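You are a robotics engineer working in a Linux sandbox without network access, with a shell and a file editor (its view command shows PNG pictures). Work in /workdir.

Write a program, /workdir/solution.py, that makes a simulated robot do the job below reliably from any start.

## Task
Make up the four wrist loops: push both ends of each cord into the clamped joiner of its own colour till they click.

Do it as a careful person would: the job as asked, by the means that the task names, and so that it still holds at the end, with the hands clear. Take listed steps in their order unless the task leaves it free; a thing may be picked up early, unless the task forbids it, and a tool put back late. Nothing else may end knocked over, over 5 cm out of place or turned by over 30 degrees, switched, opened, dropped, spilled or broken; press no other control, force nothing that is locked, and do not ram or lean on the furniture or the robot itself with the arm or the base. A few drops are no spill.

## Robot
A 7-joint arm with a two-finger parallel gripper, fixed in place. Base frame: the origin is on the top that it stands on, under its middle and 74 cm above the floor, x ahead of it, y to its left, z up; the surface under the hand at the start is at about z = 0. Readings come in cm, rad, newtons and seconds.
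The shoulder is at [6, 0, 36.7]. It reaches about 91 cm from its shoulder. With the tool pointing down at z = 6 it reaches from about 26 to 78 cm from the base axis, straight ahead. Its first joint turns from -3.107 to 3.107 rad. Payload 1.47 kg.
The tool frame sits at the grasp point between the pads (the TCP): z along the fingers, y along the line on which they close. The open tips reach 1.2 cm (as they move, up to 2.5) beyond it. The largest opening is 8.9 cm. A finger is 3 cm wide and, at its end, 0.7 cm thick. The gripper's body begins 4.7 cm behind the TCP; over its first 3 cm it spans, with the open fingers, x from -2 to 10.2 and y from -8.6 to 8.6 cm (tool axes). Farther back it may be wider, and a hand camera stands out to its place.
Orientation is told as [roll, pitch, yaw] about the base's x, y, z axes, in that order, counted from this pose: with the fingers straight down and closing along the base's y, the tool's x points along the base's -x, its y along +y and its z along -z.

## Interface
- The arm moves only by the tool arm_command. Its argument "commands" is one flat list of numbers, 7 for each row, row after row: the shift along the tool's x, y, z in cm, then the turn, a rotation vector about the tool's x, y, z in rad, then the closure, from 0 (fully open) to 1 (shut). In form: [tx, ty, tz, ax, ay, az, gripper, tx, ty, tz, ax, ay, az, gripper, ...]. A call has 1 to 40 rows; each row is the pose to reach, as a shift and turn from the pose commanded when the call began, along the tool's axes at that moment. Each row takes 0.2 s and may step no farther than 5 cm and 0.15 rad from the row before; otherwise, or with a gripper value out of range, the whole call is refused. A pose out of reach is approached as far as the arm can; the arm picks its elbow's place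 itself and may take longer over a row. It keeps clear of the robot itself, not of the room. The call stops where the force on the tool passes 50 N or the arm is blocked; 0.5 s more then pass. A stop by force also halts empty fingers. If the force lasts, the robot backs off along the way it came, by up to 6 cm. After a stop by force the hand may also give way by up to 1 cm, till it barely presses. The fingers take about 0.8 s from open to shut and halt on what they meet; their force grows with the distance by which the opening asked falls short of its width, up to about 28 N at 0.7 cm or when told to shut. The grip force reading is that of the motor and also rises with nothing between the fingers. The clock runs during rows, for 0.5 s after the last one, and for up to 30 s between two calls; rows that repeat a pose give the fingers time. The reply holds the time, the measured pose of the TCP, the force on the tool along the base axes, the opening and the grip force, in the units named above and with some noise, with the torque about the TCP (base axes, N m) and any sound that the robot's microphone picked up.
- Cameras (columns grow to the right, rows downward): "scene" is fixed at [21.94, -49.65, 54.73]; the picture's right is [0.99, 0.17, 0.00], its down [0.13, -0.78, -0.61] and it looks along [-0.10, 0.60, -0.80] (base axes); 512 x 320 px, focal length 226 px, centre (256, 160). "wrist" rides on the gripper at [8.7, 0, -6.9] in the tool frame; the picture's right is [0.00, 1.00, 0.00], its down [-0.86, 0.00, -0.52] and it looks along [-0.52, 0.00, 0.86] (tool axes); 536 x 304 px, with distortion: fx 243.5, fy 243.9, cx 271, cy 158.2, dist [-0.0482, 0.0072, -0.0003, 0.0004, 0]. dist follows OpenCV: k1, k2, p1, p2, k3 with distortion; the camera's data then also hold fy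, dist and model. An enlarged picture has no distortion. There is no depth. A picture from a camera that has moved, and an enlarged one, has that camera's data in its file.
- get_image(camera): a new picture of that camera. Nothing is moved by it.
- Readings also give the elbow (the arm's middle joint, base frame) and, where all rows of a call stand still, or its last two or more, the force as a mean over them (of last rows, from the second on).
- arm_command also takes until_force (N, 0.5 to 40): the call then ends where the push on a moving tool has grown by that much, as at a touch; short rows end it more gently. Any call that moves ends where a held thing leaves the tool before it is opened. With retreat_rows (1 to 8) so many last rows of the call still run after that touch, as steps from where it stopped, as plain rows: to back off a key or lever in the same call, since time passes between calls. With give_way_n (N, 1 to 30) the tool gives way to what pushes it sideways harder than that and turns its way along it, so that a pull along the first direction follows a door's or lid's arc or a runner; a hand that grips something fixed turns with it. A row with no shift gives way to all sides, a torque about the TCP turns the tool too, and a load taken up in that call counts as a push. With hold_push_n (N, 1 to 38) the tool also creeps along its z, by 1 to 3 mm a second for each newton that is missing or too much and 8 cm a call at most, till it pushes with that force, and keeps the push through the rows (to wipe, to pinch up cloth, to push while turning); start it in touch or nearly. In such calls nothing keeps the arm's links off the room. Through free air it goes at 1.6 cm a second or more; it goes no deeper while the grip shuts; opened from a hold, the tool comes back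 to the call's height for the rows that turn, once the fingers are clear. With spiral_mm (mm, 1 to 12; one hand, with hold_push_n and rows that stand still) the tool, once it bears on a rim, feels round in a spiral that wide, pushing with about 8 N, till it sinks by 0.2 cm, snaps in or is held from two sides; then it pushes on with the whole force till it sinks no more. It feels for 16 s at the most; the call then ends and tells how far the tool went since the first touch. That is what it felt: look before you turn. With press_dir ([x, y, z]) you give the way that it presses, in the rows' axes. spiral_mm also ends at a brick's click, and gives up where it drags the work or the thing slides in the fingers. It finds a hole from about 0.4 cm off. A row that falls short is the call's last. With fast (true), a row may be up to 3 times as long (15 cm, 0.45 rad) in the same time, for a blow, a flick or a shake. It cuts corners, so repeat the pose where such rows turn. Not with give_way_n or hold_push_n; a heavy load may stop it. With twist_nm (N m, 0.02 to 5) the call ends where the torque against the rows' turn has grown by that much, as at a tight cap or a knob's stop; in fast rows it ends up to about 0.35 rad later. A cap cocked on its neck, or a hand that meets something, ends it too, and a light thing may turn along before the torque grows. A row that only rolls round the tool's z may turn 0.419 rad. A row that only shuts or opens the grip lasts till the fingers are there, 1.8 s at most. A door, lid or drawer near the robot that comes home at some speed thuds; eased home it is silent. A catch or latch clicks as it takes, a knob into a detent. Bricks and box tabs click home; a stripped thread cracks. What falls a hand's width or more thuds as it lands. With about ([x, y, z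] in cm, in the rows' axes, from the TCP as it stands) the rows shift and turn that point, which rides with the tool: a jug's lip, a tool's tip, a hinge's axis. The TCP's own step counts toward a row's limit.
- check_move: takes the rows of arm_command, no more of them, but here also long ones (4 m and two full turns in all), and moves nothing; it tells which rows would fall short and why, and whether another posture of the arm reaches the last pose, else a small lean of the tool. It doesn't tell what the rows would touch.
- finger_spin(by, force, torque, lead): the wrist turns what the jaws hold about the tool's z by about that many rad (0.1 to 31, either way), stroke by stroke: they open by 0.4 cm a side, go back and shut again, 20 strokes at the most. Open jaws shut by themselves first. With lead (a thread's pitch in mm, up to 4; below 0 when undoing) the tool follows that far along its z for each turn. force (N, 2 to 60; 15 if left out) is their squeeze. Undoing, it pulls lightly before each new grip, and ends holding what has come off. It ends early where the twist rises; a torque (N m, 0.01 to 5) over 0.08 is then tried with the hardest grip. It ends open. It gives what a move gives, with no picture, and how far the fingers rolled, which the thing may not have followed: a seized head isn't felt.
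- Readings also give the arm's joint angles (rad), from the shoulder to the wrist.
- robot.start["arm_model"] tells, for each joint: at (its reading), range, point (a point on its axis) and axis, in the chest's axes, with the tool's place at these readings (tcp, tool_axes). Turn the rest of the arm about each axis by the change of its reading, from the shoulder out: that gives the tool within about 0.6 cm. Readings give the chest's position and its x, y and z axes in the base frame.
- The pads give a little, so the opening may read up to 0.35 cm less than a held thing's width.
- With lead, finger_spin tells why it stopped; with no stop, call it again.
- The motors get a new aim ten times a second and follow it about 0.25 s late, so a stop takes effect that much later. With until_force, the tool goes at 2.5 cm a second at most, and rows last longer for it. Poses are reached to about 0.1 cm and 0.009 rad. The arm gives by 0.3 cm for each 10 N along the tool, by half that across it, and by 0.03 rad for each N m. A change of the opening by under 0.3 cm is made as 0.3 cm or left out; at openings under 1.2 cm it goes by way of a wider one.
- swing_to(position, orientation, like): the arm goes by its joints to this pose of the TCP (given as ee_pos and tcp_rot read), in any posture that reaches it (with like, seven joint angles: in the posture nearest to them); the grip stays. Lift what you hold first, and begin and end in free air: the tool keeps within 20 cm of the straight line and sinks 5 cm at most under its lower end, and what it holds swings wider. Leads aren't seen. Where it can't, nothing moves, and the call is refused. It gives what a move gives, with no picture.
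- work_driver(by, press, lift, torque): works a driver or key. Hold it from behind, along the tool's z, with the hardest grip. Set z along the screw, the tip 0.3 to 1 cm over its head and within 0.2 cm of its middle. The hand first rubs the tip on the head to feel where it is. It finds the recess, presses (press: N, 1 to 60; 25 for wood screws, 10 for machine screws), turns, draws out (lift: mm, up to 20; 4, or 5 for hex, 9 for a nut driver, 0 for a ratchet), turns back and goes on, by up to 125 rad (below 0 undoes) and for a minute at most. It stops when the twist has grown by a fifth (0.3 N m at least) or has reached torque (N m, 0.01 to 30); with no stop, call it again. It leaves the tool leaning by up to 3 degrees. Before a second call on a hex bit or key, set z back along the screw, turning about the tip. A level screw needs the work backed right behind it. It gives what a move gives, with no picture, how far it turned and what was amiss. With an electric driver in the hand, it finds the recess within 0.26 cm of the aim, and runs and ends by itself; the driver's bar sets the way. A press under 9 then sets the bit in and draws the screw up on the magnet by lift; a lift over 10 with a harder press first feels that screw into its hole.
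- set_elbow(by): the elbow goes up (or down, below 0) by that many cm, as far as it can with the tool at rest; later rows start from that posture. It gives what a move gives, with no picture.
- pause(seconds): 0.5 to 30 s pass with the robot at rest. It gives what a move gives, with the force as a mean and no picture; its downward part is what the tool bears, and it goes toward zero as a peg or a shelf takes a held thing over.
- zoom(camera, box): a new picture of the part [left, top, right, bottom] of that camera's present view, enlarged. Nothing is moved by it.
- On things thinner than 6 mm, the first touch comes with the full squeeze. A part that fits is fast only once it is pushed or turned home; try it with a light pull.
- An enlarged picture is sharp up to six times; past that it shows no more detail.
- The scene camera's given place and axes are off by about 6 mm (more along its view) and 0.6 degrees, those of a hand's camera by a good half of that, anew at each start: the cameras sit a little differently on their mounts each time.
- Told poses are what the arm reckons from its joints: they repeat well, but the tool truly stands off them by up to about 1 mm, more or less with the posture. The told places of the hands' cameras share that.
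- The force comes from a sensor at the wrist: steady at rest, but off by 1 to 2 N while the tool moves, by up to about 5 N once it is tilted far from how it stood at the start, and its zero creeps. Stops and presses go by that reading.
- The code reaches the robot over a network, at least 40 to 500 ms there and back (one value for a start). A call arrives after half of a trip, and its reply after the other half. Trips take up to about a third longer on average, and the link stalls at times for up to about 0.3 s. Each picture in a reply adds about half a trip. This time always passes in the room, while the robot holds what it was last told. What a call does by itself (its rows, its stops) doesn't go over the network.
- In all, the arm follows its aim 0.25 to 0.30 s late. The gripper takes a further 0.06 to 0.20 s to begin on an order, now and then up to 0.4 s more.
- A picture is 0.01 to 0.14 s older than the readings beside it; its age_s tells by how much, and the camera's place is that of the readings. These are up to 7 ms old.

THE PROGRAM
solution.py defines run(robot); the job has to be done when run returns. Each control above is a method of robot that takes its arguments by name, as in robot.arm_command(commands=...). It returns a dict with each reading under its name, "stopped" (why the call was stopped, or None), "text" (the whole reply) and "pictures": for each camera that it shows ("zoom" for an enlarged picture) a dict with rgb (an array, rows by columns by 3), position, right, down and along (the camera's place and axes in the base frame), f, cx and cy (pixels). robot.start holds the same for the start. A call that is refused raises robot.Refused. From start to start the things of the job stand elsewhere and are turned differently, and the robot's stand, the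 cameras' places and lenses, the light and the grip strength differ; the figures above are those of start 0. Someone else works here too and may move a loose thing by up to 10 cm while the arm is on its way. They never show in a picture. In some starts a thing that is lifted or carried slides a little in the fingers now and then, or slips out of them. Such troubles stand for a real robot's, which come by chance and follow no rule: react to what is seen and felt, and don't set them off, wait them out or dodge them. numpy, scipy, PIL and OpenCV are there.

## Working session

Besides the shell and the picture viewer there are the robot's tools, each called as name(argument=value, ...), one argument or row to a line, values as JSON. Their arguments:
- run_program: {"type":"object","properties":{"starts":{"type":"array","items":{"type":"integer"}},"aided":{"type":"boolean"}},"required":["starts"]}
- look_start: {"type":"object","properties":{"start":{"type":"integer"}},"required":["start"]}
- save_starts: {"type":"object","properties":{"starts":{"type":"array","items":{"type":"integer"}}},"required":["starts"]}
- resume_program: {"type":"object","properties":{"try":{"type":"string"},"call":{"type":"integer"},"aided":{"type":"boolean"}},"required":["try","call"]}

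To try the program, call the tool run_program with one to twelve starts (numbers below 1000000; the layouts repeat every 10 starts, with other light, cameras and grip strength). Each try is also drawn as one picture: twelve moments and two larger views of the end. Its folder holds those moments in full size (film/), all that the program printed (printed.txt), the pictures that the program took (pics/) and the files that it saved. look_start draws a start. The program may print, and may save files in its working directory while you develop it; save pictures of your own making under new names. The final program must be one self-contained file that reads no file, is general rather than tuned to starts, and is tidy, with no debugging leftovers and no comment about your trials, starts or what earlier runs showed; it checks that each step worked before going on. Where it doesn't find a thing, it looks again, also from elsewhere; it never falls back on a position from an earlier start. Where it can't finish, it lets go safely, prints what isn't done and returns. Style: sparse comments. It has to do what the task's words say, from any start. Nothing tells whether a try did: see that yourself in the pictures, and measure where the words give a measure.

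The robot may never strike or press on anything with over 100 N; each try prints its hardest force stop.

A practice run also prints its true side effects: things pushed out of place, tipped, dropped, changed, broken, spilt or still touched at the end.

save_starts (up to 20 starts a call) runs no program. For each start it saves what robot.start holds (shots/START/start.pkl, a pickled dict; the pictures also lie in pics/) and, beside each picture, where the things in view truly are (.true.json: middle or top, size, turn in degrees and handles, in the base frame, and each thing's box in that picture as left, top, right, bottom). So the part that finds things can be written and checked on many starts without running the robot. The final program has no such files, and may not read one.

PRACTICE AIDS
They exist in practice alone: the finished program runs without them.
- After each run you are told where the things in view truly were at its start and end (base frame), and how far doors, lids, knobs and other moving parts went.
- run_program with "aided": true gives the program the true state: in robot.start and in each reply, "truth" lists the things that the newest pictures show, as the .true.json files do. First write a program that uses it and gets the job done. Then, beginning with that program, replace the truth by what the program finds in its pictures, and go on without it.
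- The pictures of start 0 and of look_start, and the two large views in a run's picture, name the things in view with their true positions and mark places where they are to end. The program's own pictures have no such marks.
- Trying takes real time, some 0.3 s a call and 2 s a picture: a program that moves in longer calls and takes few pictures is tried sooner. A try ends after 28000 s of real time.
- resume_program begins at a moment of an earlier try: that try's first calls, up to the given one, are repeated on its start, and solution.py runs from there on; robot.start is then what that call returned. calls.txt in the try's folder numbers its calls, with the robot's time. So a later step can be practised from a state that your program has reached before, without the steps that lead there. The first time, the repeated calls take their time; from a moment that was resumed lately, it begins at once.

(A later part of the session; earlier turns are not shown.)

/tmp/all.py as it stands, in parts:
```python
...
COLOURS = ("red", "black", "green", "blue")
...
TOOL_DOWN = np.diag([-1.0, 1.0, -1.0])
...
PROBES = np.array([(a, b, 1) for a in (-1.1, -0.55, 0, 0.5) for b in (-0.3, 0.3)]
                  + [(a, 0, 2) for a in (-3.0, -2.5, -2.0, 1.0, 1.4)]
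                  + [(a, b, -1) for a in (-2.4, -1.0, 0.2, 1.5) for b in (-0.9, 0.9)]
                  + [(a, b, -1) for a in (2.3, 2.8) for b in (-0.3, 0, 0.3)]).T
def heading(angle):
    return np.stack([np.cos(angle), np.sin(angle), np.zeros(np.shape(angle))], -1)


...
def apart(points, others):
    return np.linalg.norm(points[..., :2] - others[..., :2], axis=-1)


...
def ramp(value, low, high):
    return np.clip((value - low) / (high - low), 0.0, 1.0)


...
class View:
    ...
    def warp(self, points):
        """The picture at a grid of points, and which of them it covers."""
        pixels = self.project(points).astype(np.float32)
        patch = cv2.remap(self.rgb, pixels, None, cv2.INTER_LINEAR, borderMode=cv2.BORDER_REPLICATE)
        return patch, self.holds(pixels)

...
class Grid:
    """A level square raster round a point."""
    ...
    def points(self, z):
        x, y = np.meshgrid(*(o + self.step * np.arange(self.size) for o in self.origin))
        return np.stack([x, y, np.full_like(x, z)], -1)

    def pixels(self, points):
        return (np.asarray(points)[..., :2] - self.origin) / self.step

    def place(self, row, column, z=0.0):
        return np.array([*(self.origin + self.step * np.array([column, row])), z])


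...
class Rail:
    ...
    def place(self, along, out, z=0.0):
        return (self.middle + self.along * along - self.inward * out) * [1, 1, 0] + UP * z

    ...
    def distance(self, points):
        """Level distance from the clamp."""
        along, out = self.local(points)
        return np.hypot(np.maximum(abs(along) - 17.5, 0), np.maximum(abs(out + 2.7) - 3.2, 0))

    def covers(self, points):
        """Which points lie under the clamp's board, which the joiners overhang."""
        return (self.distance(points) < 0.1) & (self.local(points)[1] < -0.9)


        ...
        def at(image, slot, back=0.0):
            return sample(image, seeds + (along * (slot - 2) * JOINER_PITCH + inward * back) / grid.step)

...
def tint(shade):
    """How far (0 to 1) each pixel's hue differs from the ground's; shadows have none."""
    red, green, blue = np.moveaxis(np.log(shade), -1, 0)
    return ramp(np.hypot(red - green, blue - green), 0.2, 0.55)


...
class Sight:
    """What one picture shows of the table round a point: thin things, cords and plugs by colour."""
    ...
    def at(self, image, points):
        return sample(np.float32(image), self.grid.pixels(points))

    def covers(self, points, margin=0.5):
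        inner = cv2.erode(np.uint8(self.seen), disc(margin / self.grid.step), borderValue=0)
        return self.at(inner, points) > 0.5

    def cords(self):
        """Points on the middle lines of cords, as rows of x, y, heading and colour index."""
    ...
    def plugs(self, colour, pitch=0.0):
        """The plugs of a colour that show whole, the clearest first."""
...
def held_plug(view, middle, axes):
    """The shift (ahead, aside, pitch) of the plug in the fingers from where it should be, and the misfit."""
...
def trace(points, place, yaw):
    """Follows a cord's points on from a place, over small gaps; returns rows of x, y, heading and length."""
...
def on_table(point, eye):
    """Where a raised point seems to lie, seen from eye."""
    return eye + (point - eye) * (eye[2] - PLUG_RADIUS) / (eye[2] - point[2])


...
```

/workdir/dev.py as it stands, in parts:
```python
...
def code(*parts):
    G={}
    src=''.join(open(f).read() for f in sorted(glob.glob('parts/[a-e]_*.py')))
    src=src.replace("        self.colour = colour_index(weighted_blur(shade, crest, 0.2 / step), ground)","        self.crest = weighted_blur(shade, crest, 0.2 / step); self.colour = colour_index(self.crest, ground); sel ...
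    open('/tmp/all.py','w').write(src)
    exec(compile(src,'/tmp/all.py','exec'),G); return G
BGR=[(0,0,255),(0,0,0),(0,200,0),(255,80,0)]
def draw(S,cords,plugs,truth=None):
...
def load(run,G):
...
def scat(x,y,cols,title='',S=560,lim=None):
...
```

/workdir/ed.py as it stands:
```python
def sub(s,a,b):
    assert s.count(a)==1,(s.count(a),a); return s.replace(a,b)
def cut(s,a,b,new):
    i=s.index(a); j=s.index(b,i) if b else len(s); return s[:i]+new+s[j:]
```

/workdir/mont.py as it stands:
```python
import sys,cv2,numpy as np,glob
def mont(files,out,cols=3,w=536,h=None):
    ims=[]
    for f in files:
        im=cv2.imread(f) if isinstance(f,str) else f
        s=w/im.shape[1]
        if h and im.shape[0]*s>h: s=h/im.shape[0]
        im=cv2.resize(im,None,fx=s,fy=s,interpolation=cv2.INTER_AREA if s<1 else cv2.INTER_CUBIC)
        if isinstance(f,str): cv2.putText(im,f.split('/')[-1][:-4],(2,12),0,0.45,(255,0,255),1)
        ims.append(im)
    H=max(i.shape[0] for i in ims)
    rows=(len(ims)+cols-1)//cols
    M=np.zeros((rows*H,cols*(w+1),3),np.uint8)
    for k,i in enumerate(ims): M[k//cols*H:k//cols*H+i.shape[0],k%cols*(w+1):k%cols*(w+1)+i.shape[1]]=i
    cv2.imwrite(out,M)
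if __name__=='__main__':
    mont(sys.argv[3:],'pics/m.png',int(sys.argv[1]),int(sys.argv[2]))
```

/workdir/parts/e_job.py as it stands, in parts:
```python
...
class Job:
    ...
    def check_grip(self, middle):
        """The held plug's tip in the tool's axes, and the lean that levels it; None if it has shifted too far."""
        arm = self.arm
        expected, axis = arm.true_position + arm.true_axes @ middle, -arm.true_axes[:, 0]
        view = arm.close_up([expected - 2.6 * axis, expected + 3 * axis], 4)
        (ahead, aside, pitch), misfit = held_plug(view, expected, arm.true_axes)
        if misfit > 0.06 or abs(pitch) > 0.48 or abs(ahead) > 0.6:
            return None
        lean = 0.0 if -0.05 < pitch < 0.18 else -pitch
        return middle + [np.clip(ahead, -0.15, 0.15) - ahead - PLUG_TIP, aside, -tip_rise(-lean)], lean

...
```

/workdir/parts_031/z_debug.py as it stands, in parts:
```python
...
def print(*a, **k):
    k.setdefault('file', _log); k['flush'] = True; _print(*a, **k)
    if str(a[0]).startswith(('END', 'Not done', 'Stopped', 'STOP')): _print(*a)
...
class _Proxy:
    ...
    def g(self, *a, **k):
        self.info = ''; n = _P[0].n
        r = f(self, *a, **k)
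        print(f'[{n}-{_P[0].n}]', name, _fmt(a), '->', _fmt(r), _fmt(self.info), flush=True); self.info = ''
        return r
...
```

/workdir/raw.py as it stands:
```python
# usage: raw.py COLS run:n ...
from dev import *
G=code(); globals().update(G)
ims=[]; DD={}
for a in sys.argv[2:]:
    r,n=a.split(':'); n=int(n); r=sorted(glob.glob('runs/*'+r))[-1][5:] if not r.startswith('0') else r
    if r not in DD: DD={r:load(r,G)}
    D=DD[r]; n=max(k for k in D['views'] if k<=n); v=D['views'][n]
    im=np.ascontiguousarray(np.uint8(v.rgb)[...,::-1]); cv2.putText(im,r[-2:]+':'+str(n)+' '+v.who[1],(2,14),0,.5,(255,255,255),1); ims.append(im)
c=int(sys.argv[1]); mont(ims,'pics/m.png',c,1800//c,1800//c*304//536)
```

View /workdir/pics/m.png

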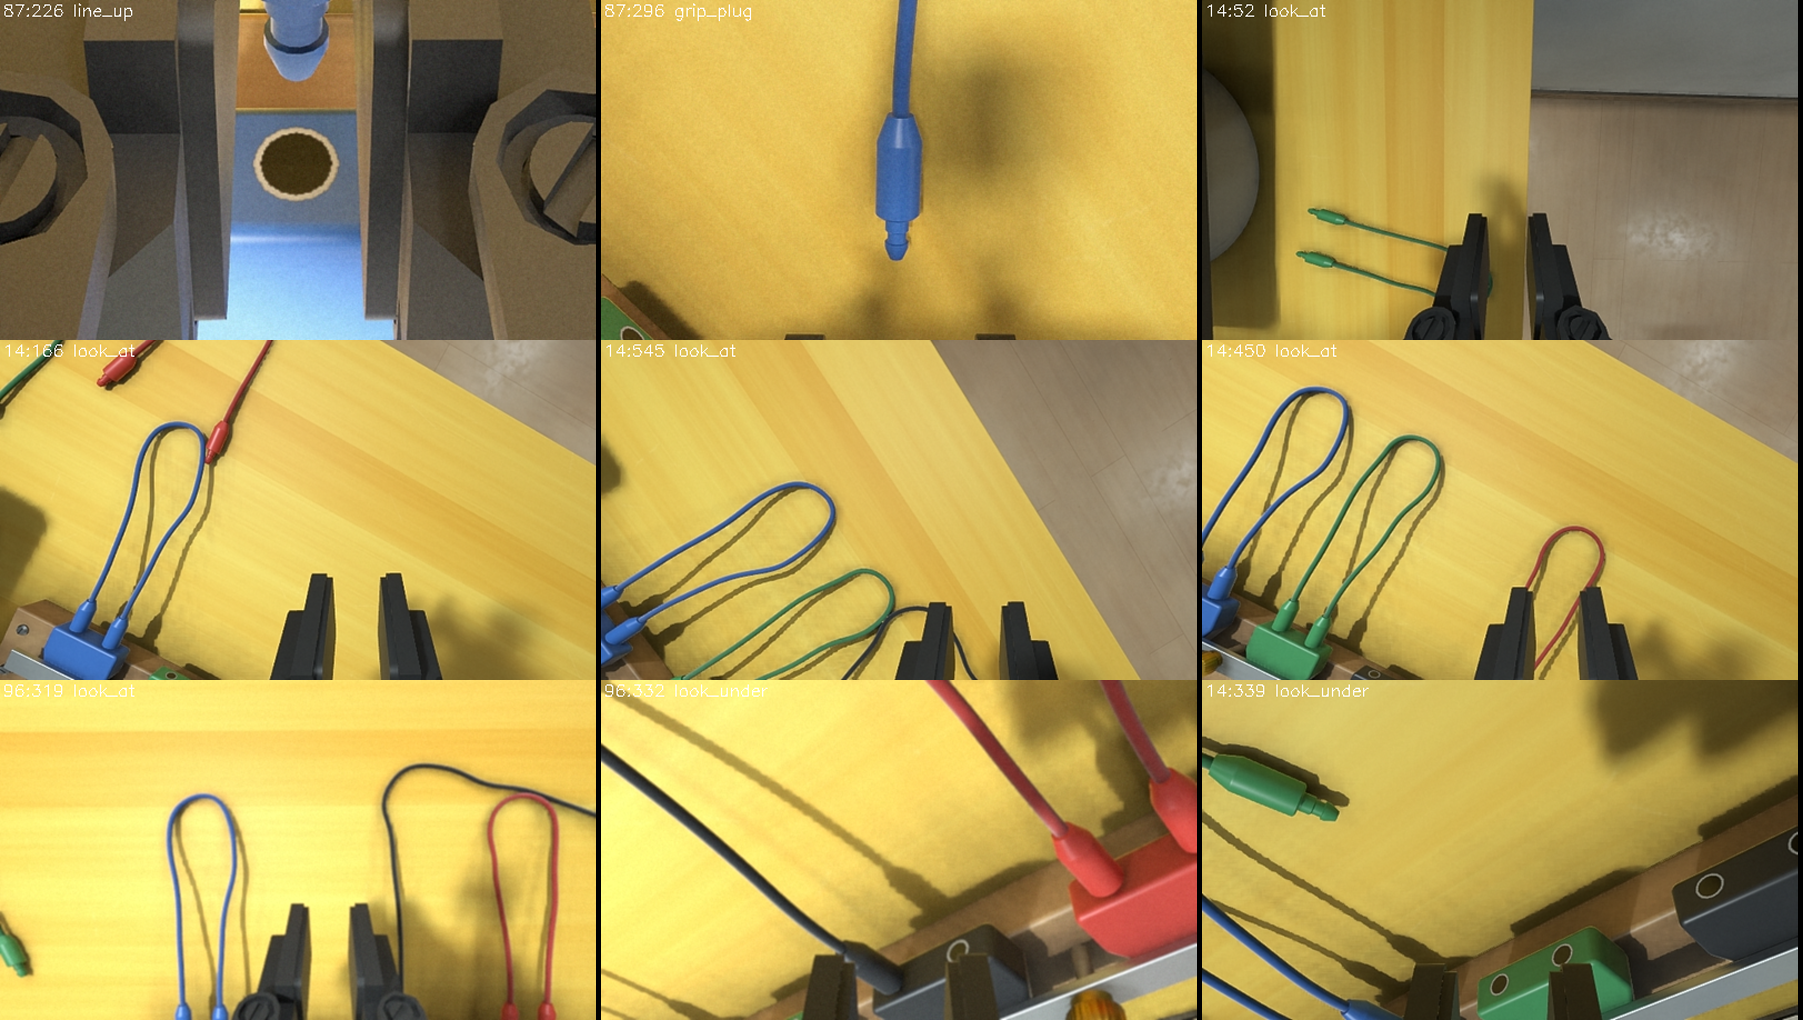

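```bash
cd /workdir && cat dev.py hp.py | head -70; awk '$1>=267 && $1<=285 || $1>=314&&$1<=324 || $1>=358&&$1<=375' runs/032_start87/trace.txt | sed 's/ q .*\] e \[[^]]*\]//;s/straight<//' | cut -c1-130; python3 raw.py 4 032_start87:224 032_start87:264 032_start87:309 032_start87:352 032_start87:226 032_start87:266 032_start87:311 032_start87:354 032_start87:212 032_start87:254 032_start87:341 032_start87:460
```

```text
import pickle,sys,glob,time,cv2,numpy as np
from mont import mont
np.set_printoptions(precision=2,suppress=True,linewidth=170)
def code(*parts):
    G={}
    src=''.join(open(f).read() for f in sorted(glob.glob('parts/[a-e]_*.py')))
    src=src.replace("        self.colour = colour_index(weighted_blur(shade, crest, 0.2 / step), ground)","        self.crest = weighted_blur(shade, crest, 0.2 / step); self.colour = colour_index(self.crest, ground); self.patch = patch; self.shade = shade").replace("            ends = self.at(own","            plug.info = (score.max(), misfit); ends = self.at(own")
    open('/tmp/all.py','w').write(src)
    exec(compile(src,'/tmp/all.py','exec'),G); return G
BGR=[(0,0,255),(0,0,0),(0,200,0),(255,80,0)]
def draw(S,cords,plugs,truth=None):
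    im=np.ascontiguousarray(np.uint8(np.clip(S.patch*np.where(S.table,1,np.where(S.seen,.55,.2))[...,None],0,255))[...,::-1])
    P=lambda p:tuple(int(round(x)) for x in S.grid.pixels(p))
    for c in cords: cv2.circle(im,P(c[:2]),1,[(160,160,255),(255,255,255),(120,255,120),(255,255,0)][int(c[3])],-1)
    for k,p in plugs:
        cv2.arrowedLine(im,P(p.place(-1.75,0.)),P(p.place(1.75,0.)),(255,0,255),1,tipLength=.25); cv2.circle(im,P(p.middle),22,BGR[k],1)
    r,c=np.nonzero(S.seen)
    if len(r): im=im[r.min():r.max()+1,c.min():c.max()+1]
    return np.ascontiguousarray(im[::-1])
def load(run,G):
    D=pickle.load(open(f'runs/{run}/dbg.pkl','rb'))
    D['rail']=G['Rail'](*D['rail']); V={}
    for n,who,p,T in D['pics']:
        p['rgb']=cv2.imdecode(p['rgb'],1); V[n]=G['View'](p,D['mount']); V[n].who=who; V[n].truth=T
    D['views']=V
    for n,a,h,shape in D['sights']:
        V[n].hidden=np.unpackbits(h)[:shape[0]*shape[1]].reshape(shape); V[n].args=a
    return D
def scat(x,y,cols,title='',S=560,lim=None):
    im=np.full((S,S,3),255,np.uint8); x0,x1,y0,y1=lim or (*np.percentile(x,[.1,99.9]),*np.percentile(y,[.1,99.9]))
    X=lambda v:int((v-x0)/(x1-x0)*(S-1)); Y=lambda v:int((y1-v)/(y1-y0)*(S-1))
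    for lo,hi,f,ax in ((x0,x1,X,0),(y0,y1,Y,1)):
        st=10**np.floor(np.log10((hi-lo)/2)); st*=[1,2,5][int(np.searchsorted([10,20],(hi-lo)/st))] if (hi-lo)/st>=5 else .5
        for t in np.arange(np.ceil(lo/st)*st,hi,st):
            p=f(t); cv2.line(im,*(((p,0),(p,S)) if ax==0 else ((0,p),(S,p))),(220,220,220)); cv2.putText(im,'%.3g'%round(t,6),(p,S-4) if ax==0 else (2,p),0,.4,(90,90,90))
    for a,b,c in zip(x,y,cols): cv2.circle(im,(X(a),Y(b)),1,c,-1)
    cv2.putText(im,title,(50,14),0,.5,(0,0,0)); return im
# collects held-plug close-ups with the tool pose and the outcome of the press
from dev import *
import re
G=code(); globals().update(G)
out=[]
for run in sorted(glob.glob('runs/02[1-9]_start*'))+sorted(glob.glob('runs/0[3-9]?_start*')):
    run=run[5:]
    try: D=load(run,G)
    except Exception as e: print(run,e); continue
    L=open((glob.glob(f'runs/{run}/log.txt')+[f'runs/{run}/printed.txt'])[0]).read().split('\n'); T={}
    for l in open(f'runs/{run}/trace.txt'):
        m=re.match(r'(\d+) [\d.]+ \S+ (\[.*?\]) (\[.*?\])',l)
        if m: T[int(m[1])]=(np.array(eval(m[2])),np.array(eval(m[3])))
    for i,l in enumerate(L):
        m=re.match(r'\[(\d+)-(\d+)\] check_grip \(\[(.*?)\]\) -> (.*)',l)
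        if not m: continue
        n=int(m[2]); mid=np.array(m[3].split(),float); p,r=T[max(k for k in T if k<n)]
        res='-'
        for l2 in L[i+1:i+5]:
            if l2.startswith('INJECT'): res='inj'; break
            mm=re.search(r'\] press .*-> \((\w+) ',l2)
            if mm: res=mm[1]; break
            if l2.startswith('=='): break
        v=D['views'][n]; ax=Rotation.from_euler('xyz',r).as_matrix()@TOOL_DOWN; E=[t for t in (v.truth or []) if t['name'].endswith('cord end')]; tr=min(E,key=lambda t:np.linalg.norm(t['centre']-(p+ax@mid))) if E else None; v.truth=None
        out.append(dict(run=run,n=n,mid=mid,p=p,axes=Rotation.from_euler('xyz',r).as_matrix()@TOOL_DOWN,res=res,truth=tr,view={k:(np.uint8(x) if k=='rgb' else x) for k,x in v.__dict__.items()}))
pickle.dump(out,open('held.pkl','wb')); print(len(out))
267 398.2 line_up<g [55.7, -4.52, 5.16] [0.002, 0.0, 1.623] F [-0.1, -0.2, 0.0] w 1.03 27.9  
268 399.5 press<g [55.7, -4.53, 5.15] [0.002, 0.0, 1.623] F [-0.03, -0.2, 0.12] w 1.03 28.0  
269 400.9 press<g [55.68, -4.32, 5.14] [0.002, 0.0, 1.621] F [0.0, -0.16, 0.17] w 1.03 27.8  
270 402.2 press<g [55.72, -4.24, 5.15] [-0.005, 0.004, 1.632] F [-0.08, -0.15, 0.14] w 1.03 27.7  
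271 403.5 press<g [55.71, -4.08, 5.12] [0.002, 0.002, 1.63] F [-0.34, -2.05, -0.29] w 1.03 27.8  
272 404.9 press<g [55.72, -4.07, 5.1] [0.002, 0.004, 1.628] F [-0.02, -3.87, -0.45] w 1.03 27.9  
273 406.2 press<g [55.65, -4.03, 5.03] [-0.001, 0.004, 1.614] F [1.31, -6.13, -2.97] w 1.03 28.5  
274 407.6 press<g [55.68, -4.03, 5.02] [0.0, 0.002, 1.623] F [1.74, -7.84, -3.13] w 1.03 28.0  
275 408.9 press<g [55.68, -3.95, 4.97] [0.002, 0.002, 1.623] F [0.99, -9.25, -2.5] w 1.03 27.9  
276 410.3 press<g [55.67, -3.95, 4.97] [0.002, 0.005, 1.62] F [1.5, -11.7, -3.04] w 1.03 27.6  
277 411.6 press<g [55.63, -3.5, 4.84] [-0.002, -0.002, 1.63] F [1.54, -8.24, -4.09] w 1.03 27.7  
278 413.0 press<g [55.63, -3.5, 4.84] [-0.002, -0.002, 1.63] F [0.62, -10.05, -2.43] w 1.03 27.9  
279 414.3 press<g [55.63, -3.45, 4.85] [-0.002, 0.0, 1.628] F [1.15, -11.12, -2.74] w 1.03 28.0  
280 415.7 press<g [55.62, -3.41, 4.86] [0.004, 0.003, 1.625] F [-1.25, -13.97, 0.21] w 1.03 27.9  
281 417.0 press<g [55.62, -3.4, 4.87] [0.002, 0.005, 1.623] F [-0.42, -15.85, -0.38] w 1.03 28.6  
282 418.4 press<g [55.61, -3.4, 4.87] [-0.002, 0.0, 1.623] F [-0.12, -17.78, -0.81] w 1.03 28.0  
283 419.7 press<g [55.6, -3.39, 4.87] [-0.004, 0.002, 1.621] F [0.62, -19.77, -1.24] w 1.03 27.8  
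284 421.1 press<g [55.58, -2.9, 4.92] [-0.004, -0.002, 1.627] F [0.04, -16.96, 0.63] w 1.03 28.2 snap 
285 422.2 press<g [55.58, -2.89, 4.93] [-0.002, 0.0, 1.628] F [-0.3, -1.5, 0.3] w 1.03 27.7  
314 465.4 settle<line_up [53.16, -4.63, 5.22] [-0.002, 0.002, 1.628] F [-0.4, -0.1, 0.5] w 1.03 27.9  
315 466.7 press<g [53.16, -4.61, 5.23] [-0.004, -0.002, 1.628] F [-0.14, 0.0, 0.2] w 1.03 27.3  
316 468.0 press<g [53.11, -4.46, 5.19] [0.002, 0.007, 1.628] F [-0.16, -0.09, 0.14] w 1.03 28.0  
317 469.4 press<g [53.13, -4.29, 5.2] [-0.004, -0.002, 1.628] F [-0.16, -0.23, 0.13] w 1.03 27.7  
318 470.8 press<g [53.11, -4.18, 5.23] [0.001, 0.002, 1.623] F [0.33, -2.79, -0.09] w 1.03 27.8  
319 472.1 press<g [53.11, -4.18, 5.23] [0.003, 0.003, 1.623] F [0.15, -4.25, -0.04] w 1.03 28.1  
320 473.5 press<g [53.11, -4.18, 5.23] [-0.002, 0.004, 1.625] F [0.46, -6.86, -0.34] w 1.03 28.5  
321 474.9 press<g [53.1, -4.17, 5.24] [-0.002, 0.005, 1.623] F [0.62, -9.66, -0.48] w 1.03 27.7  
322 476.2 press<g [53.1, -4.17, 5.24] [0.0, 0.007, 1.623] F [1.59, -11.44, -1.28] w 1.03 27.6  
323 477.5 press<g [53.08, -4.18, 5.22] [-0.004, 0.0, 1.618] F [0.54, -14.06, 0.59] w 1.03 28.1  
324 478.7 press<g [53.03, -4.21, 5.19] [-0.006, 0.002, 1.618] F [0.7, -2.5, 0.2] w 1.03 28.1  
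358 530.0 settle<line_up [53.05, -4.54, 5.14] [-0.002, 0.002, 1.629] F [0.0, -0.1, 0.1] w 1.0 28.1  
359 531.3 press<g [53.06, -4.55, 5.16] [-0.002, 0.002, 1.629] F [-0.03, -0.12, 0.08] w 1.0 27.9  
360 532.7 press<g [53.07, -4.31, 5.16] [0.005, -0.003, 1.628] F [-0.08, -0.23, 0.2] w 1.0 28.1  
361 534.0 press<g [52.95, -4.22, 5.13] [-0.002, 0.004, 1.628] F [0.06, -1.23, -0.59] w 1.0 27.4  
362 535.4 press<g [53.02, -4.2, 5.04] [0.005, -0.005, 1.619] F [-1.1, -3.74, -1.1] w 1.0 28.0  
363 536.7 press<g [53.02, -4.17, 5.05] [-0.004, 0.003, 1.625] F [-0.26, -5.06, -1.94] w 1.0 28.1  
364 538.0 press<g [53.05, -4.11, 5.0] [-0.002, 0.003, 1.623] F [0.69, -7.26, -2.48] w 1.0 28.4  
365 539.4 press<g [53.03, -4.01, 4.94] [-0.004, 0.005, 1.621] F [0.66, -8.41, -2.69] w 1.0 28.2  
366 540.8 press<g [53.04, -3.75, 4.92] [0.0, -0.002, 1.625] F [1.98, -7.12, -3.83] w 1.0 27.3  
367 542.1 press<g [53.04, -3.73, 4.92] [0.004, 0.0, 1.623] F [0.66, -9.43, -2.9] w 1.0 27.4  
368 543.5 press<g [53.04, -3.7, 4.92] [0.002, 0.002, 1.621] F [0.33, -10.97, -1.14] w 1.0 27.9  
369 544.8 press<g [53.04, -3.65, 4.93] [0.002, 0.004, 1.627] F [1.18, -12.69, -1.59] w 1.0 28.0  
370 546.2 press<g [53.03, -3.6, 4.94] [-0.007, 0.004, 1.63] F [0.79, -14.08, -1.33] w 1.0 27.9  
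371 547.5 press<g [53.03, -3.59, 4.93] [0.002, 0.005, 1.623] F [-0.49, -16.88, 0.93] w 1.0 27.6  
372 548.9 press<g [53.02, -3.58, 4.94] [-0.002, 0.009, 1.623] F [1.58, -18.76, -1.94] w 1.0 28.1  
373 550.2 press<g [53.01, -3.59, 4.93] [-0.004, 0.002, 1.62] F [0.86, -21.11, -0.27] w 1.0 28.2  
374 551.5 press<g [53.02, -3.09, 4.99] [0.002, -0.006, 1.632] F [1.1, -18.27, -0.07] w 1.0 28.1 snap 
375 552.7 press<g [53.02, -3.09, 4.99] [0.002, -0.004, 1.634] F [-0.8, -1.6, 0.4] w 1.0 27.9  
```

View /workdir/pics/m.png

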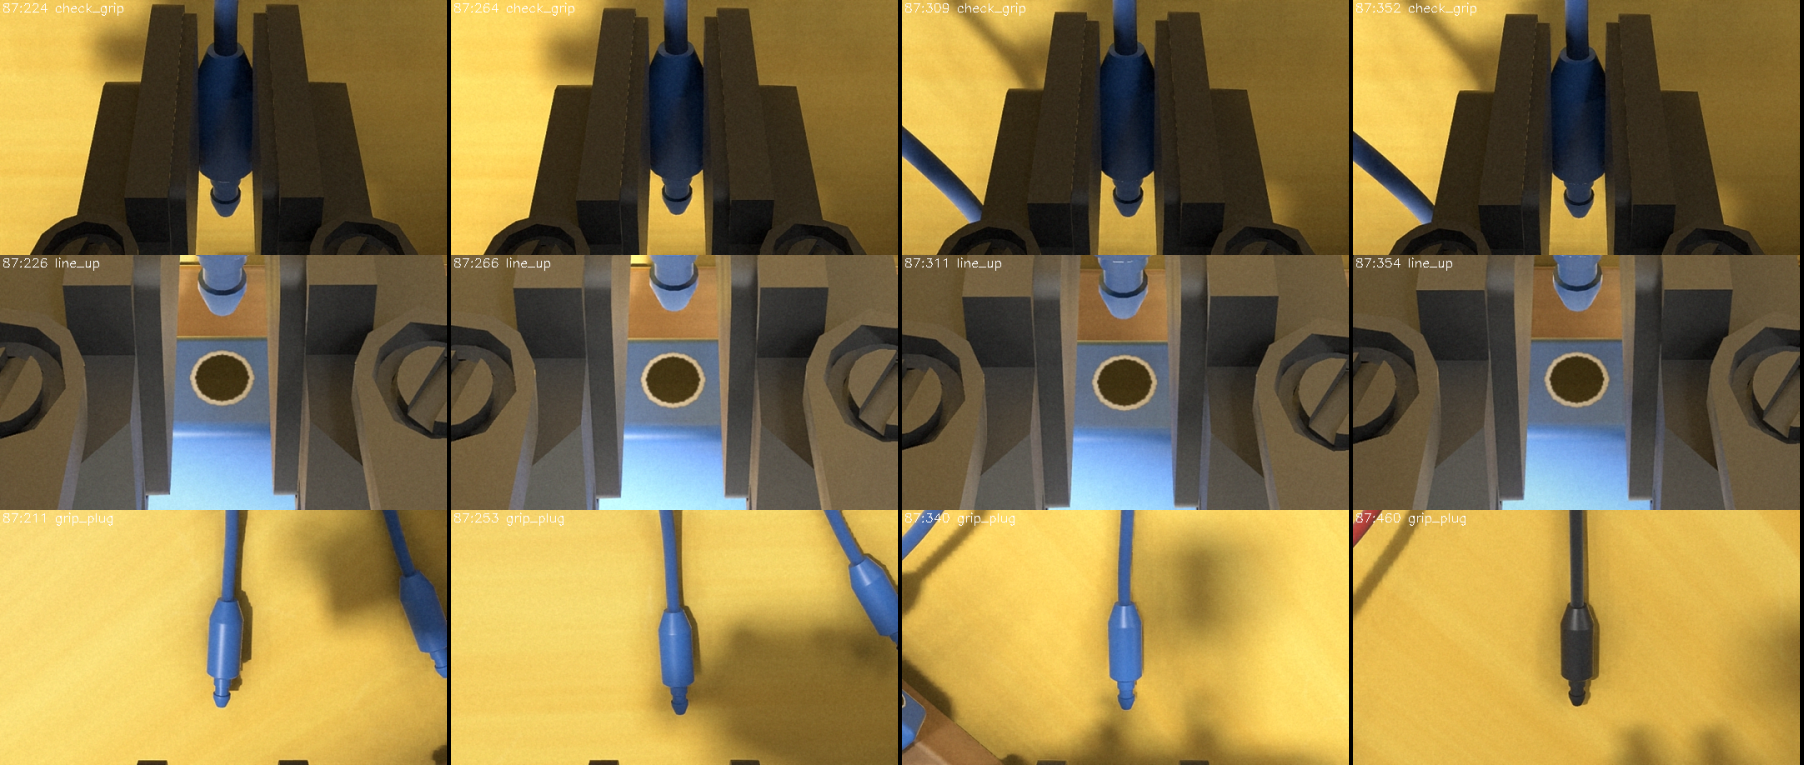

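```bash
cd /workdir && cat > hp6.py <<'E'
from dev import *
import re
G=code(); globals().update(G)
rows=[]
for run in sorted(sum([glob.glob(f'runs/{b}_start*') for b in sys.argv[1:]],[])):
    run=run[5:]; D=load(run,G)
    L=re.sub(r'\[\[.*?\]\]','',open(f'runs/{run}/log.txt').read(),flags=re.S).split('\n'); T={}
    for l in open(f'runs/{run}/trace.txt'):
        m=re.match(r'(\d+) [\d.]+ \S+ (\[.*?\]) (\[.*?\])',l)
        if m: T[int(m[1])]=(np.array(eval(m[2])),np.array(eval(m[3])))
    for i,l in enumerate(L):
        m=re.match(r'\[(\d+)-(\d+)\] check_grip \(\[(.*?)\]\) -> (.*)',l)
        if not m or 'line_up' not in L[i+1] or ' press ' not in L[i+2] or 'INJ' in L[i+2]: continue
        n=int(m[2]); mid=np.array(m[3].split(),float); p,r=T[max(k for k in T if k<n)]
        ax=Rotation.from_euler('xyz',r).as_matrix()@TOOL_DOWN
        (ah,asd,pitch),mis=held_plug(D['views'][n],p+ax@mid,ax)
        mm=re.match(r'\[(\d+)-(\d+)\] press .*-> \((\w+) (\S+)\)',L[i+2])
        d=T[int(mm[2])][0]-T[int(mm[1])][0]
        rows.append((pitch,ah,d[2],d@D['rail'].along,mm[3]=='True',float(mm[4]),run,n,L[i-1].split()[2][1:]))
pickle.dump(rows,open('/tmp/hp6.pkl','wb'))
A=np.array([r[:6] for r in rows],float); cols=[BGR[COLOURS.index(r[8])] if r[4] else (255,0,255) for r in rows]
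mont([scat(A[:,0],A[:,2],cols,'pitch / z slide',lim=(-.3,.3,-.45,.45)),scat(A[:,1],A[:,2],cols,'ahead / z slide',lim=(-.6,.6,-.45,.45)),scat(A[:,3],A[:,2],cols,'side/ z slide',lim=(-.45,.45,-.45,.45))],'pics/m.png',3,560)
print(len(rows))
for r in rows:
    if not r[4] or abs(r[2])>0.17: print(np.round(r[:4],2),*r[4:])
E
python3 hp6.py 029 031 032
```

```text
285
[-0.41  0.17  0.14  0.09] False 0.949 029_start54 553 blue
[ 0.07  0.1  -0.23 -0.03] True 1.085 029_start64 224 red
[-0.04 -0.05 -0.06 -0.05] False 1.377 031_start84 282 red
[ 0.15 -0.06  0.01 -0.03] False 0.134 032_start87 224 blue
[ 0.15 -0.08 -0.23 -0.03] True 1.408 032_start87 264 blue
[ 0.17 -0.11 -0.03 -0.11] False 0.188 032_start87 309 blue
```

View /workdir/pics/m.png

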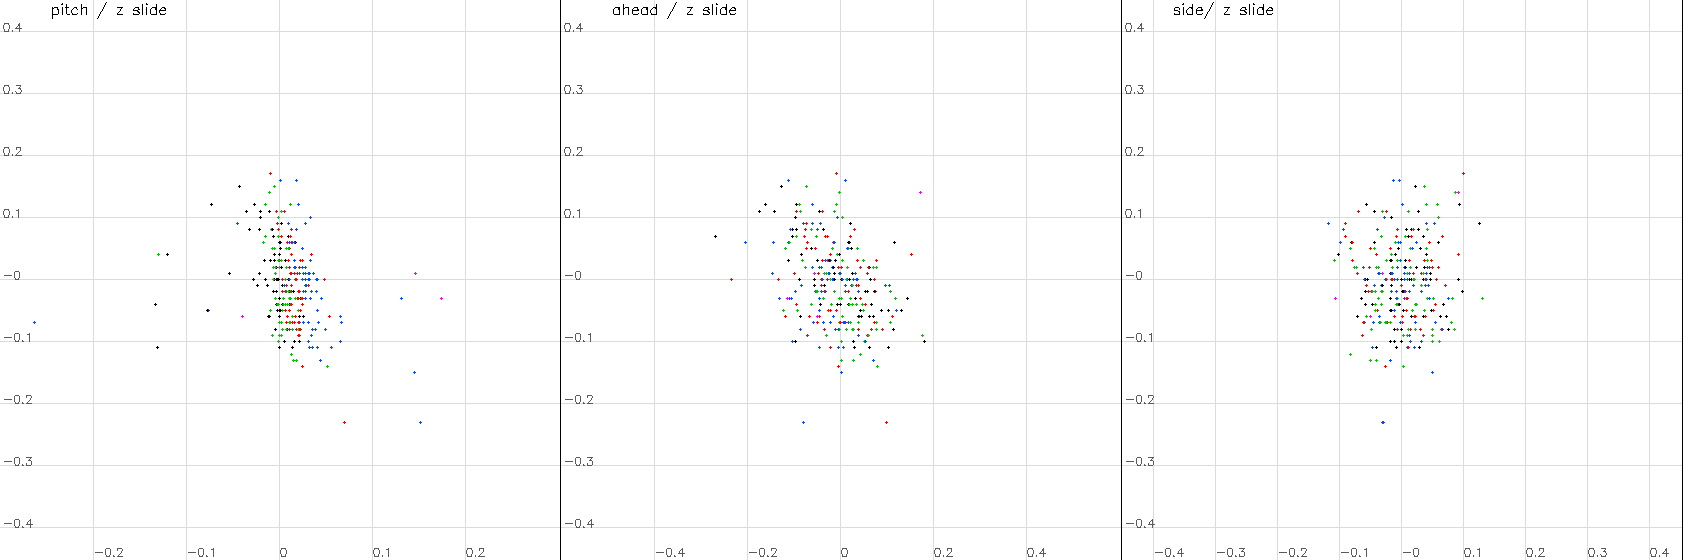

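```bash
cd /workdir && python3 - <<'E'
from ed import *
s=open('parts/e_job.py').read()
s=sub(s,'''        lean = 0.0 if -0.05 < pitch < 0.18 else -pitch
''','''        lean = -pitch * max(ramp(-pitch, 0.04, 0.06), ramp(pitch, 0.06, 0.19))
''')
open('parts/e_job.py','w').write(s)
import re
L=open('runs/031_start84/log.txt').read()
L=re.sub(r'\[\[.*?\]\]','',L,flags=re.S)
for l in L.split('\n'):
    m=re.match(r'\[(\d+)-',l)
    if m and 280<=int(m[1])<=330: print(l[:150])
E
cat > sg.py <<'E'
# sg.py COLS run:n0:n1 ...   sights with cords and plugs
from dev import *
G=code(); globals().update(G)
ims=[]
for a in sys.argv[2:]:
    r,n0,n1=a.split(':'); D=load(r,G)
    for n,args,*_ in D['sights']:
        if int(n0)<=n<=int(n1):
            S=Sight(D['views'][n],D['rail'],*args); P=[(k,p) for k,c in enumerate(COLOURS) for p in S.plugs(c)]
            im=draw(S,S.cords(),P); cv2.putText(im,f'{r[-3:]}:{n}',(2,20),0,.7,(255,255,255),2); ims.append(im)
            print(r,n,args[0],[(COLOURS[k],*np.round([*p.middle[:2],np.degrees(p.yaw),p.info[1]*100],1).tolist()) for k,p in P if D['rail'].distance(p.middle)>2.5 or k==1])
c=int(sys.argv[1]); mont(ims,'pics/m.png',c,1800//c,1800//c)
E
python3 sg.py 5 032_start114:20:40 032_start114:318:330 032_start96:290:325 032_start114:525:545 | cut -c1-220
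```

```text
[281-282] check_grip ([-1.08  0.    2.23]) -> ([-2.83  0.    2.23] 0.000) 
[282-285] line_up ([  8.51 -48.68   2.98] [-2.83  0.    2.23] ) -> [  8.51 -48.7    2.98] 
[285-305] press ([  8.51 -48.7    2.98] [-2.83  0.    2.23] ) -> (False 1.377) 
[308-322] press ([  8.51 -48.7    2.98] [-5.   0.   2.2] ) -> (True 1.109) 
[305-322] rear_push ([  8.51 -48.7    2.98] 0.002) -> True 
[328-332] survey ((red) [ 21.57 -29.79   0.87]) -> None 
[325-332] find_again (red [ 21.57 -29.79   0.87]) -> None 
032_start114 32 [ 27.95 -69.     0.  ] []
032_start114 35 [ 14.99 -56.28   0.  ] [('blue', 8.0, -56.5, 216.3, 2.8)]
032_start114 38 [ 26.99 -48.18   0.  ] []
032_start114 321 [ 22.6  -27.72   0.  ] []
032_start114 324 [ 23.2  -15.32   0.  ] [('green', 20.4, -12.2, 130.6, 0.8)]
032_start114 328 [ 14.5  -30.22   0.  ] []
032_start96 312 [ 32.99 -11.49   0.  ] []
032_start96 316 [34.49  0.81  0.  ] []
032_start96 319 [ 52.09 -13.49   0.  ] []
032_start96 323 [ 34.39 -15.54   0.  ] []
032_start114 537 [ 14.16 -54.11   0.  ] []
032_start114 541 [ 15.16 -39.11   0.  ] [('black', 8.6, -39.9, 185.6, 5.7)]
032_start114 545 [ 22.96 -22.31   0.  ] [('black', 8.5, -24.6, 173.9, 5.8)]
```

View /workdir/pics/m.png

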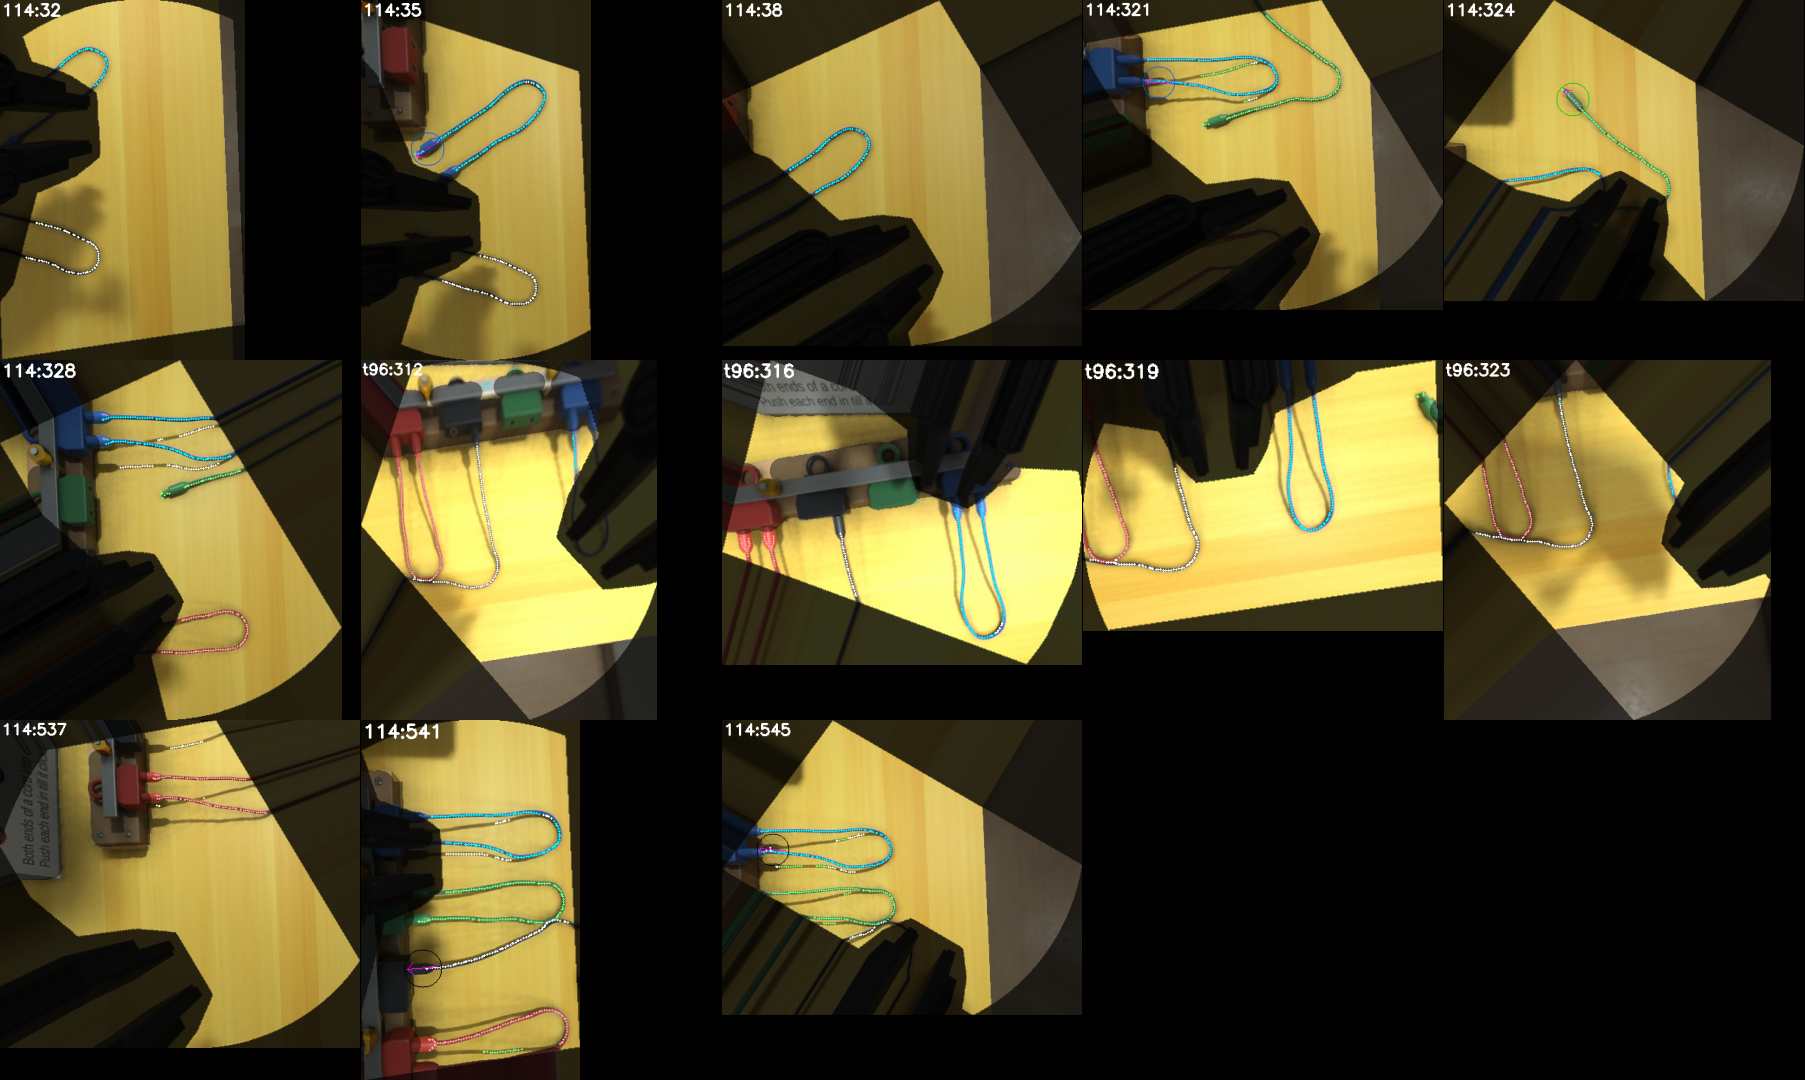

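```bash
cd /workdir && nproc && cat > rc.py <<'E'
# rc.py batch...  recall / false plugs of the coarse sights, by mask
from dev import *
from multiprocessing import Pool
G=code(); globals().update(G); cv2.setNumThreads(1)
def one(run):
    D=load(run,G); out=[]
    for n,args,*_ in D['sights']:
        v=D['views'][n]
        if len(args)>2 or not v.truth: continue
        S=Sight(v,D['rail'],*args); T=[(t['name'].split()[0],np.array(t['centre'])) for t in v.truth if t['name'].endswith('cord end')]
        T=[(c,on_table(p,v.position),p[2]) for c,p in T]
        ti=np.float32(tint(S.shade)*S.table); cov=S.thing; R={}
        for name,m in (('cov',cov),('tint',ti)):
            S.thing=m; R[name]=[]
            for c in COLOURS:
                for p in S.plugs(c):
                    hit=[i for i,t in enumerate(T) if t[0]==c and apart(t[1],p.middle)<(1.0 if t[2]<1.5 else 2)]
                    R[name].append((c,hit,float(S.at(ti,p.place(*PROBES[:2,:8])).mean()),p.info[1],p.middle,p.yaw))
        want=[i for i,t in enumerate(T) if t[2]<1.2 and S.covers(t[1][None],3.2)[0]]
        out.append((run,n,T,want,R))
    return out
if __name__=='__main__':
    runs=[d[5:] for b in sys.argv[1:] for d in sorted(glob.glob(f'runs/{b}_*'))]
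    with Pool(4) as P: O=sum(P.map(one,runs),[])
    pickle.dump(O,open('/tmp/rc.pkl','wb'))
E
time python3 rc.py 029 031 032; cat > rc2.py <<'E'
import pickle,numpy as np,collections
O=pickle.load(open('/tmp/rc.pkl','rb')); C=collections.Counter(); TT={k:[] for k in ('cov','tint')}; FF={k:[] for k in TT}
for run,n,T,want,R in O:
    for i in want: C[tuple(any(i in d[1] for d in R[k]) for k in TT)]+=1
    for k in TT:
        for d in R[k]:
            if not d[1]: FF[k].append((round(d[2],2),round(d[3],3),d[0],run[:3]+run[9:],n))
            elif T[d[1][0]][2]<1.2: TT[k].append((d[2],d[3]))
print(len(O),C)
for k in TT:
    print(k,'true',len(TT[k]),np.percentile(TT[k],[0,1,5,50,95,99],axis=0).T.round(3).tolist(),'false',len(FF[k]))
    print(' '.join('%.2f/%.3f/%s/%s:%d'%f for f in sorted(FF[k])))
E
python3 rc2.py | cut -c1-2500
```

```text
2
899 Counter({(True, True): 884, (False, True): 39, (False, False): 37, (True, False): 29})
cov true 1081 [[0.511, 0.601, 0.723, 0.993, 1.0, 1.0], [0.003, 0.004, 0.006, 0.017, 0.045, 0.056]] false 50
0.39/0.052/black/03194:1045 0.43/0.060/blue/03287:447 0.47/0.027/green/03194:1025 0.48/0.052/black/03194:1169 0.50/0.023/black/03194:1045 0.50/0.024/black/03194:977 0.50/0.026/blue/03194:1045 0.50/0.031/blue/03194:1025 0.50/0.041/blue/03194:1018 0.50/0.046/blue/03194:1008 0.50/0.049/black/03194:1011 0.50/0.053/black/03194:971 0.50/0.054/red/03194:1106 0.50/0.058/black/032114:545 0.51/0.026/blue/03194:1011 0.51/0.056/blue/032114:321 0.52/0.019/black/03194:1028 0.53/0.050/blue/03194:1169 0.54/0.042/blue/03194:971 0.57/0.028/black/03194:653 0.57/0.053/blue/03194:1138 0.60/0.049/green/03194:844 0.61/0.049/green/03194:847 0.68/0.048/black/02956:407 0.72/0.046/green/03175:660 0.73/0.037/black/03194:971 0.73/0.057/red/03194:981 0.75/0.037/blue/03287:544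 0.76/0.022/black/03194:977 0.76/0.059/red/03194:844 0.76/0.060/red/03194:847 0.84/0.022/blue/03194:1070 0.85/0.032/blue/03194:1190 0.87/0.035/black/03194:779 0.87/0.053/black/03194:761 0.88/0.037/black/03194:1008 0.90/0.027/blue/03194:981 0.91/0.022/black/03194:487 0.94/0.044/blue/03175:790 0.95/0.021/blue/03194:981 0.95/0.029/blue/03194:974 0.97/0.024/blue/02957:44 0.99/0.025/black/03297:33 0.99/0.029/black/03297:164 0.99/0.043/black/02956:449 1.00/0.022/black/03177:32 1.00/0.035/blue/03297:129 1.00/0.035/blue/03297:176 1.00/0.036/blue/02957:133 1.00/0.037/blue/03287:125
tint true 1098 [[0.679, 0.779, 0.852, 1.0, 1.0, 1.0], [0.004, 0.005, 0.006, 0.019, 0.049, 0.055]] false 45
0.40/0.056/blue/032114:472 0.46/0.059/blue/02956:449 0.49/0.056/blue/03194:905 0.53/0.060/blue/03172:419 0.55/0.059/blue/02952:361 0.56/0.049/blue/03175:729 0.57/0.059/blue/02951:423 0.59/0.056/blue/03288:456 0.61/0.054/blue/03194:761 0.61/0.057/blue/03194:1025 0.61/0.058/blue/03175:613 0.63/0.049/blue/03184:195 0.64/0.053/blue/02951:147 0.64/0.059/black/032114:52 0.72/0.049/blue/03297:164 0.72/0.060/blue/03281:166 0.77/0.037/blue/03194:1190 0.77/0.048/black/03194:761 0.81/0.029/blue/03194:981 0.82/0.027/blue/03194:1070 0.85/0.027/black/03194:1011 0.86/0.038/blue/03287:544 0.87/0.035/black/03194:971 0.89/0.057/blue/032104:115 0.90/0.027/blue/03194:1210 0.93/0.034/blue/03194:974 0.94/0.024/blue/03194:981 0.94/0.025/blue/03194:1138 0.94/0.043/blue/03175:790 0.94/0.054/black/03194:1045 0.95/0.036/black/03194:487 0.96/0.025/blue/02957:44 0.96/0.053/black/03194:1008 0.96/0.059/black/03194:1018 0.98/0.022/blue/03194:1169 0.99/0.017/black/03177:32 0.99/0.022/black/03297:33 0.99/0.029/black/03297:164 0.99/0.039/blue/03287:125 0.99/0.040/blue/02957:133 1.00/0.036/blue/03297:176 1.00/0.037/blue/03287:381 1.00/0.038/blue/03297:129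 1.00/0.042/blue/03194:1109 1.00/0.045/blue/03177:137
real	4m51.720s
user	9m9.491s
sys	0m9.589s
```

```bash
cd /workdir && cat > rc3.py <<'E'
from dev import *
import collections
G=code(); globals().update(G)
O=pickle.load(open('/tmp/rc.pkl','rb')); C=collections.Counter(); F=[]; M=[]
for run,n,T,want,R in O:
    if run=='031_start94': continue
    A=[d for k in R for d in R[k] if d[2]>0.73]
    for i in want:
        ok=any(i in d[1] for d in A); C[any(i in d[1] for d in R['cov']),ok]+=1
        if not ok: M.append((run,n,T[i][0],T[i][1],None))
    for d in A:
        if not d[1] and not any(f[:2]==(run,n) for f in F): F.append((run,n,d[0],d[4],d[5]))
print(C,len(F),len(M)); ims=[]; DD={}
for run,n,c,p,yaw in F+M[:40-len(F)]:
    if run not in DD: DD={run:load(run,G)}
    D=DD[run]; g=Grid(p,5,.045); im=np.ascontiguousarray(np.uint8(D['views'][n].warp(g.points(.35))[0])[...,::-1])
    if yaw is not None: cv2.arrowedLine(im,*[tuple(int(x) for x in g.pixels(p+a*heading(yaw))) for a in (-1.75,1.75)],(255,0,255),1)
    cv2.putText(im,f'{run[9:]}:{n} {c}',(2,14),0,.5,(255,255,255),1); ims.append(im)
mont(ims,'pics/m.png',8,224)
E
python3 rc3.py
```

```text
Counter({(True, True): 761, (False, False): 31, (False, True): 26, (True, False): 12}) 14 43
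```

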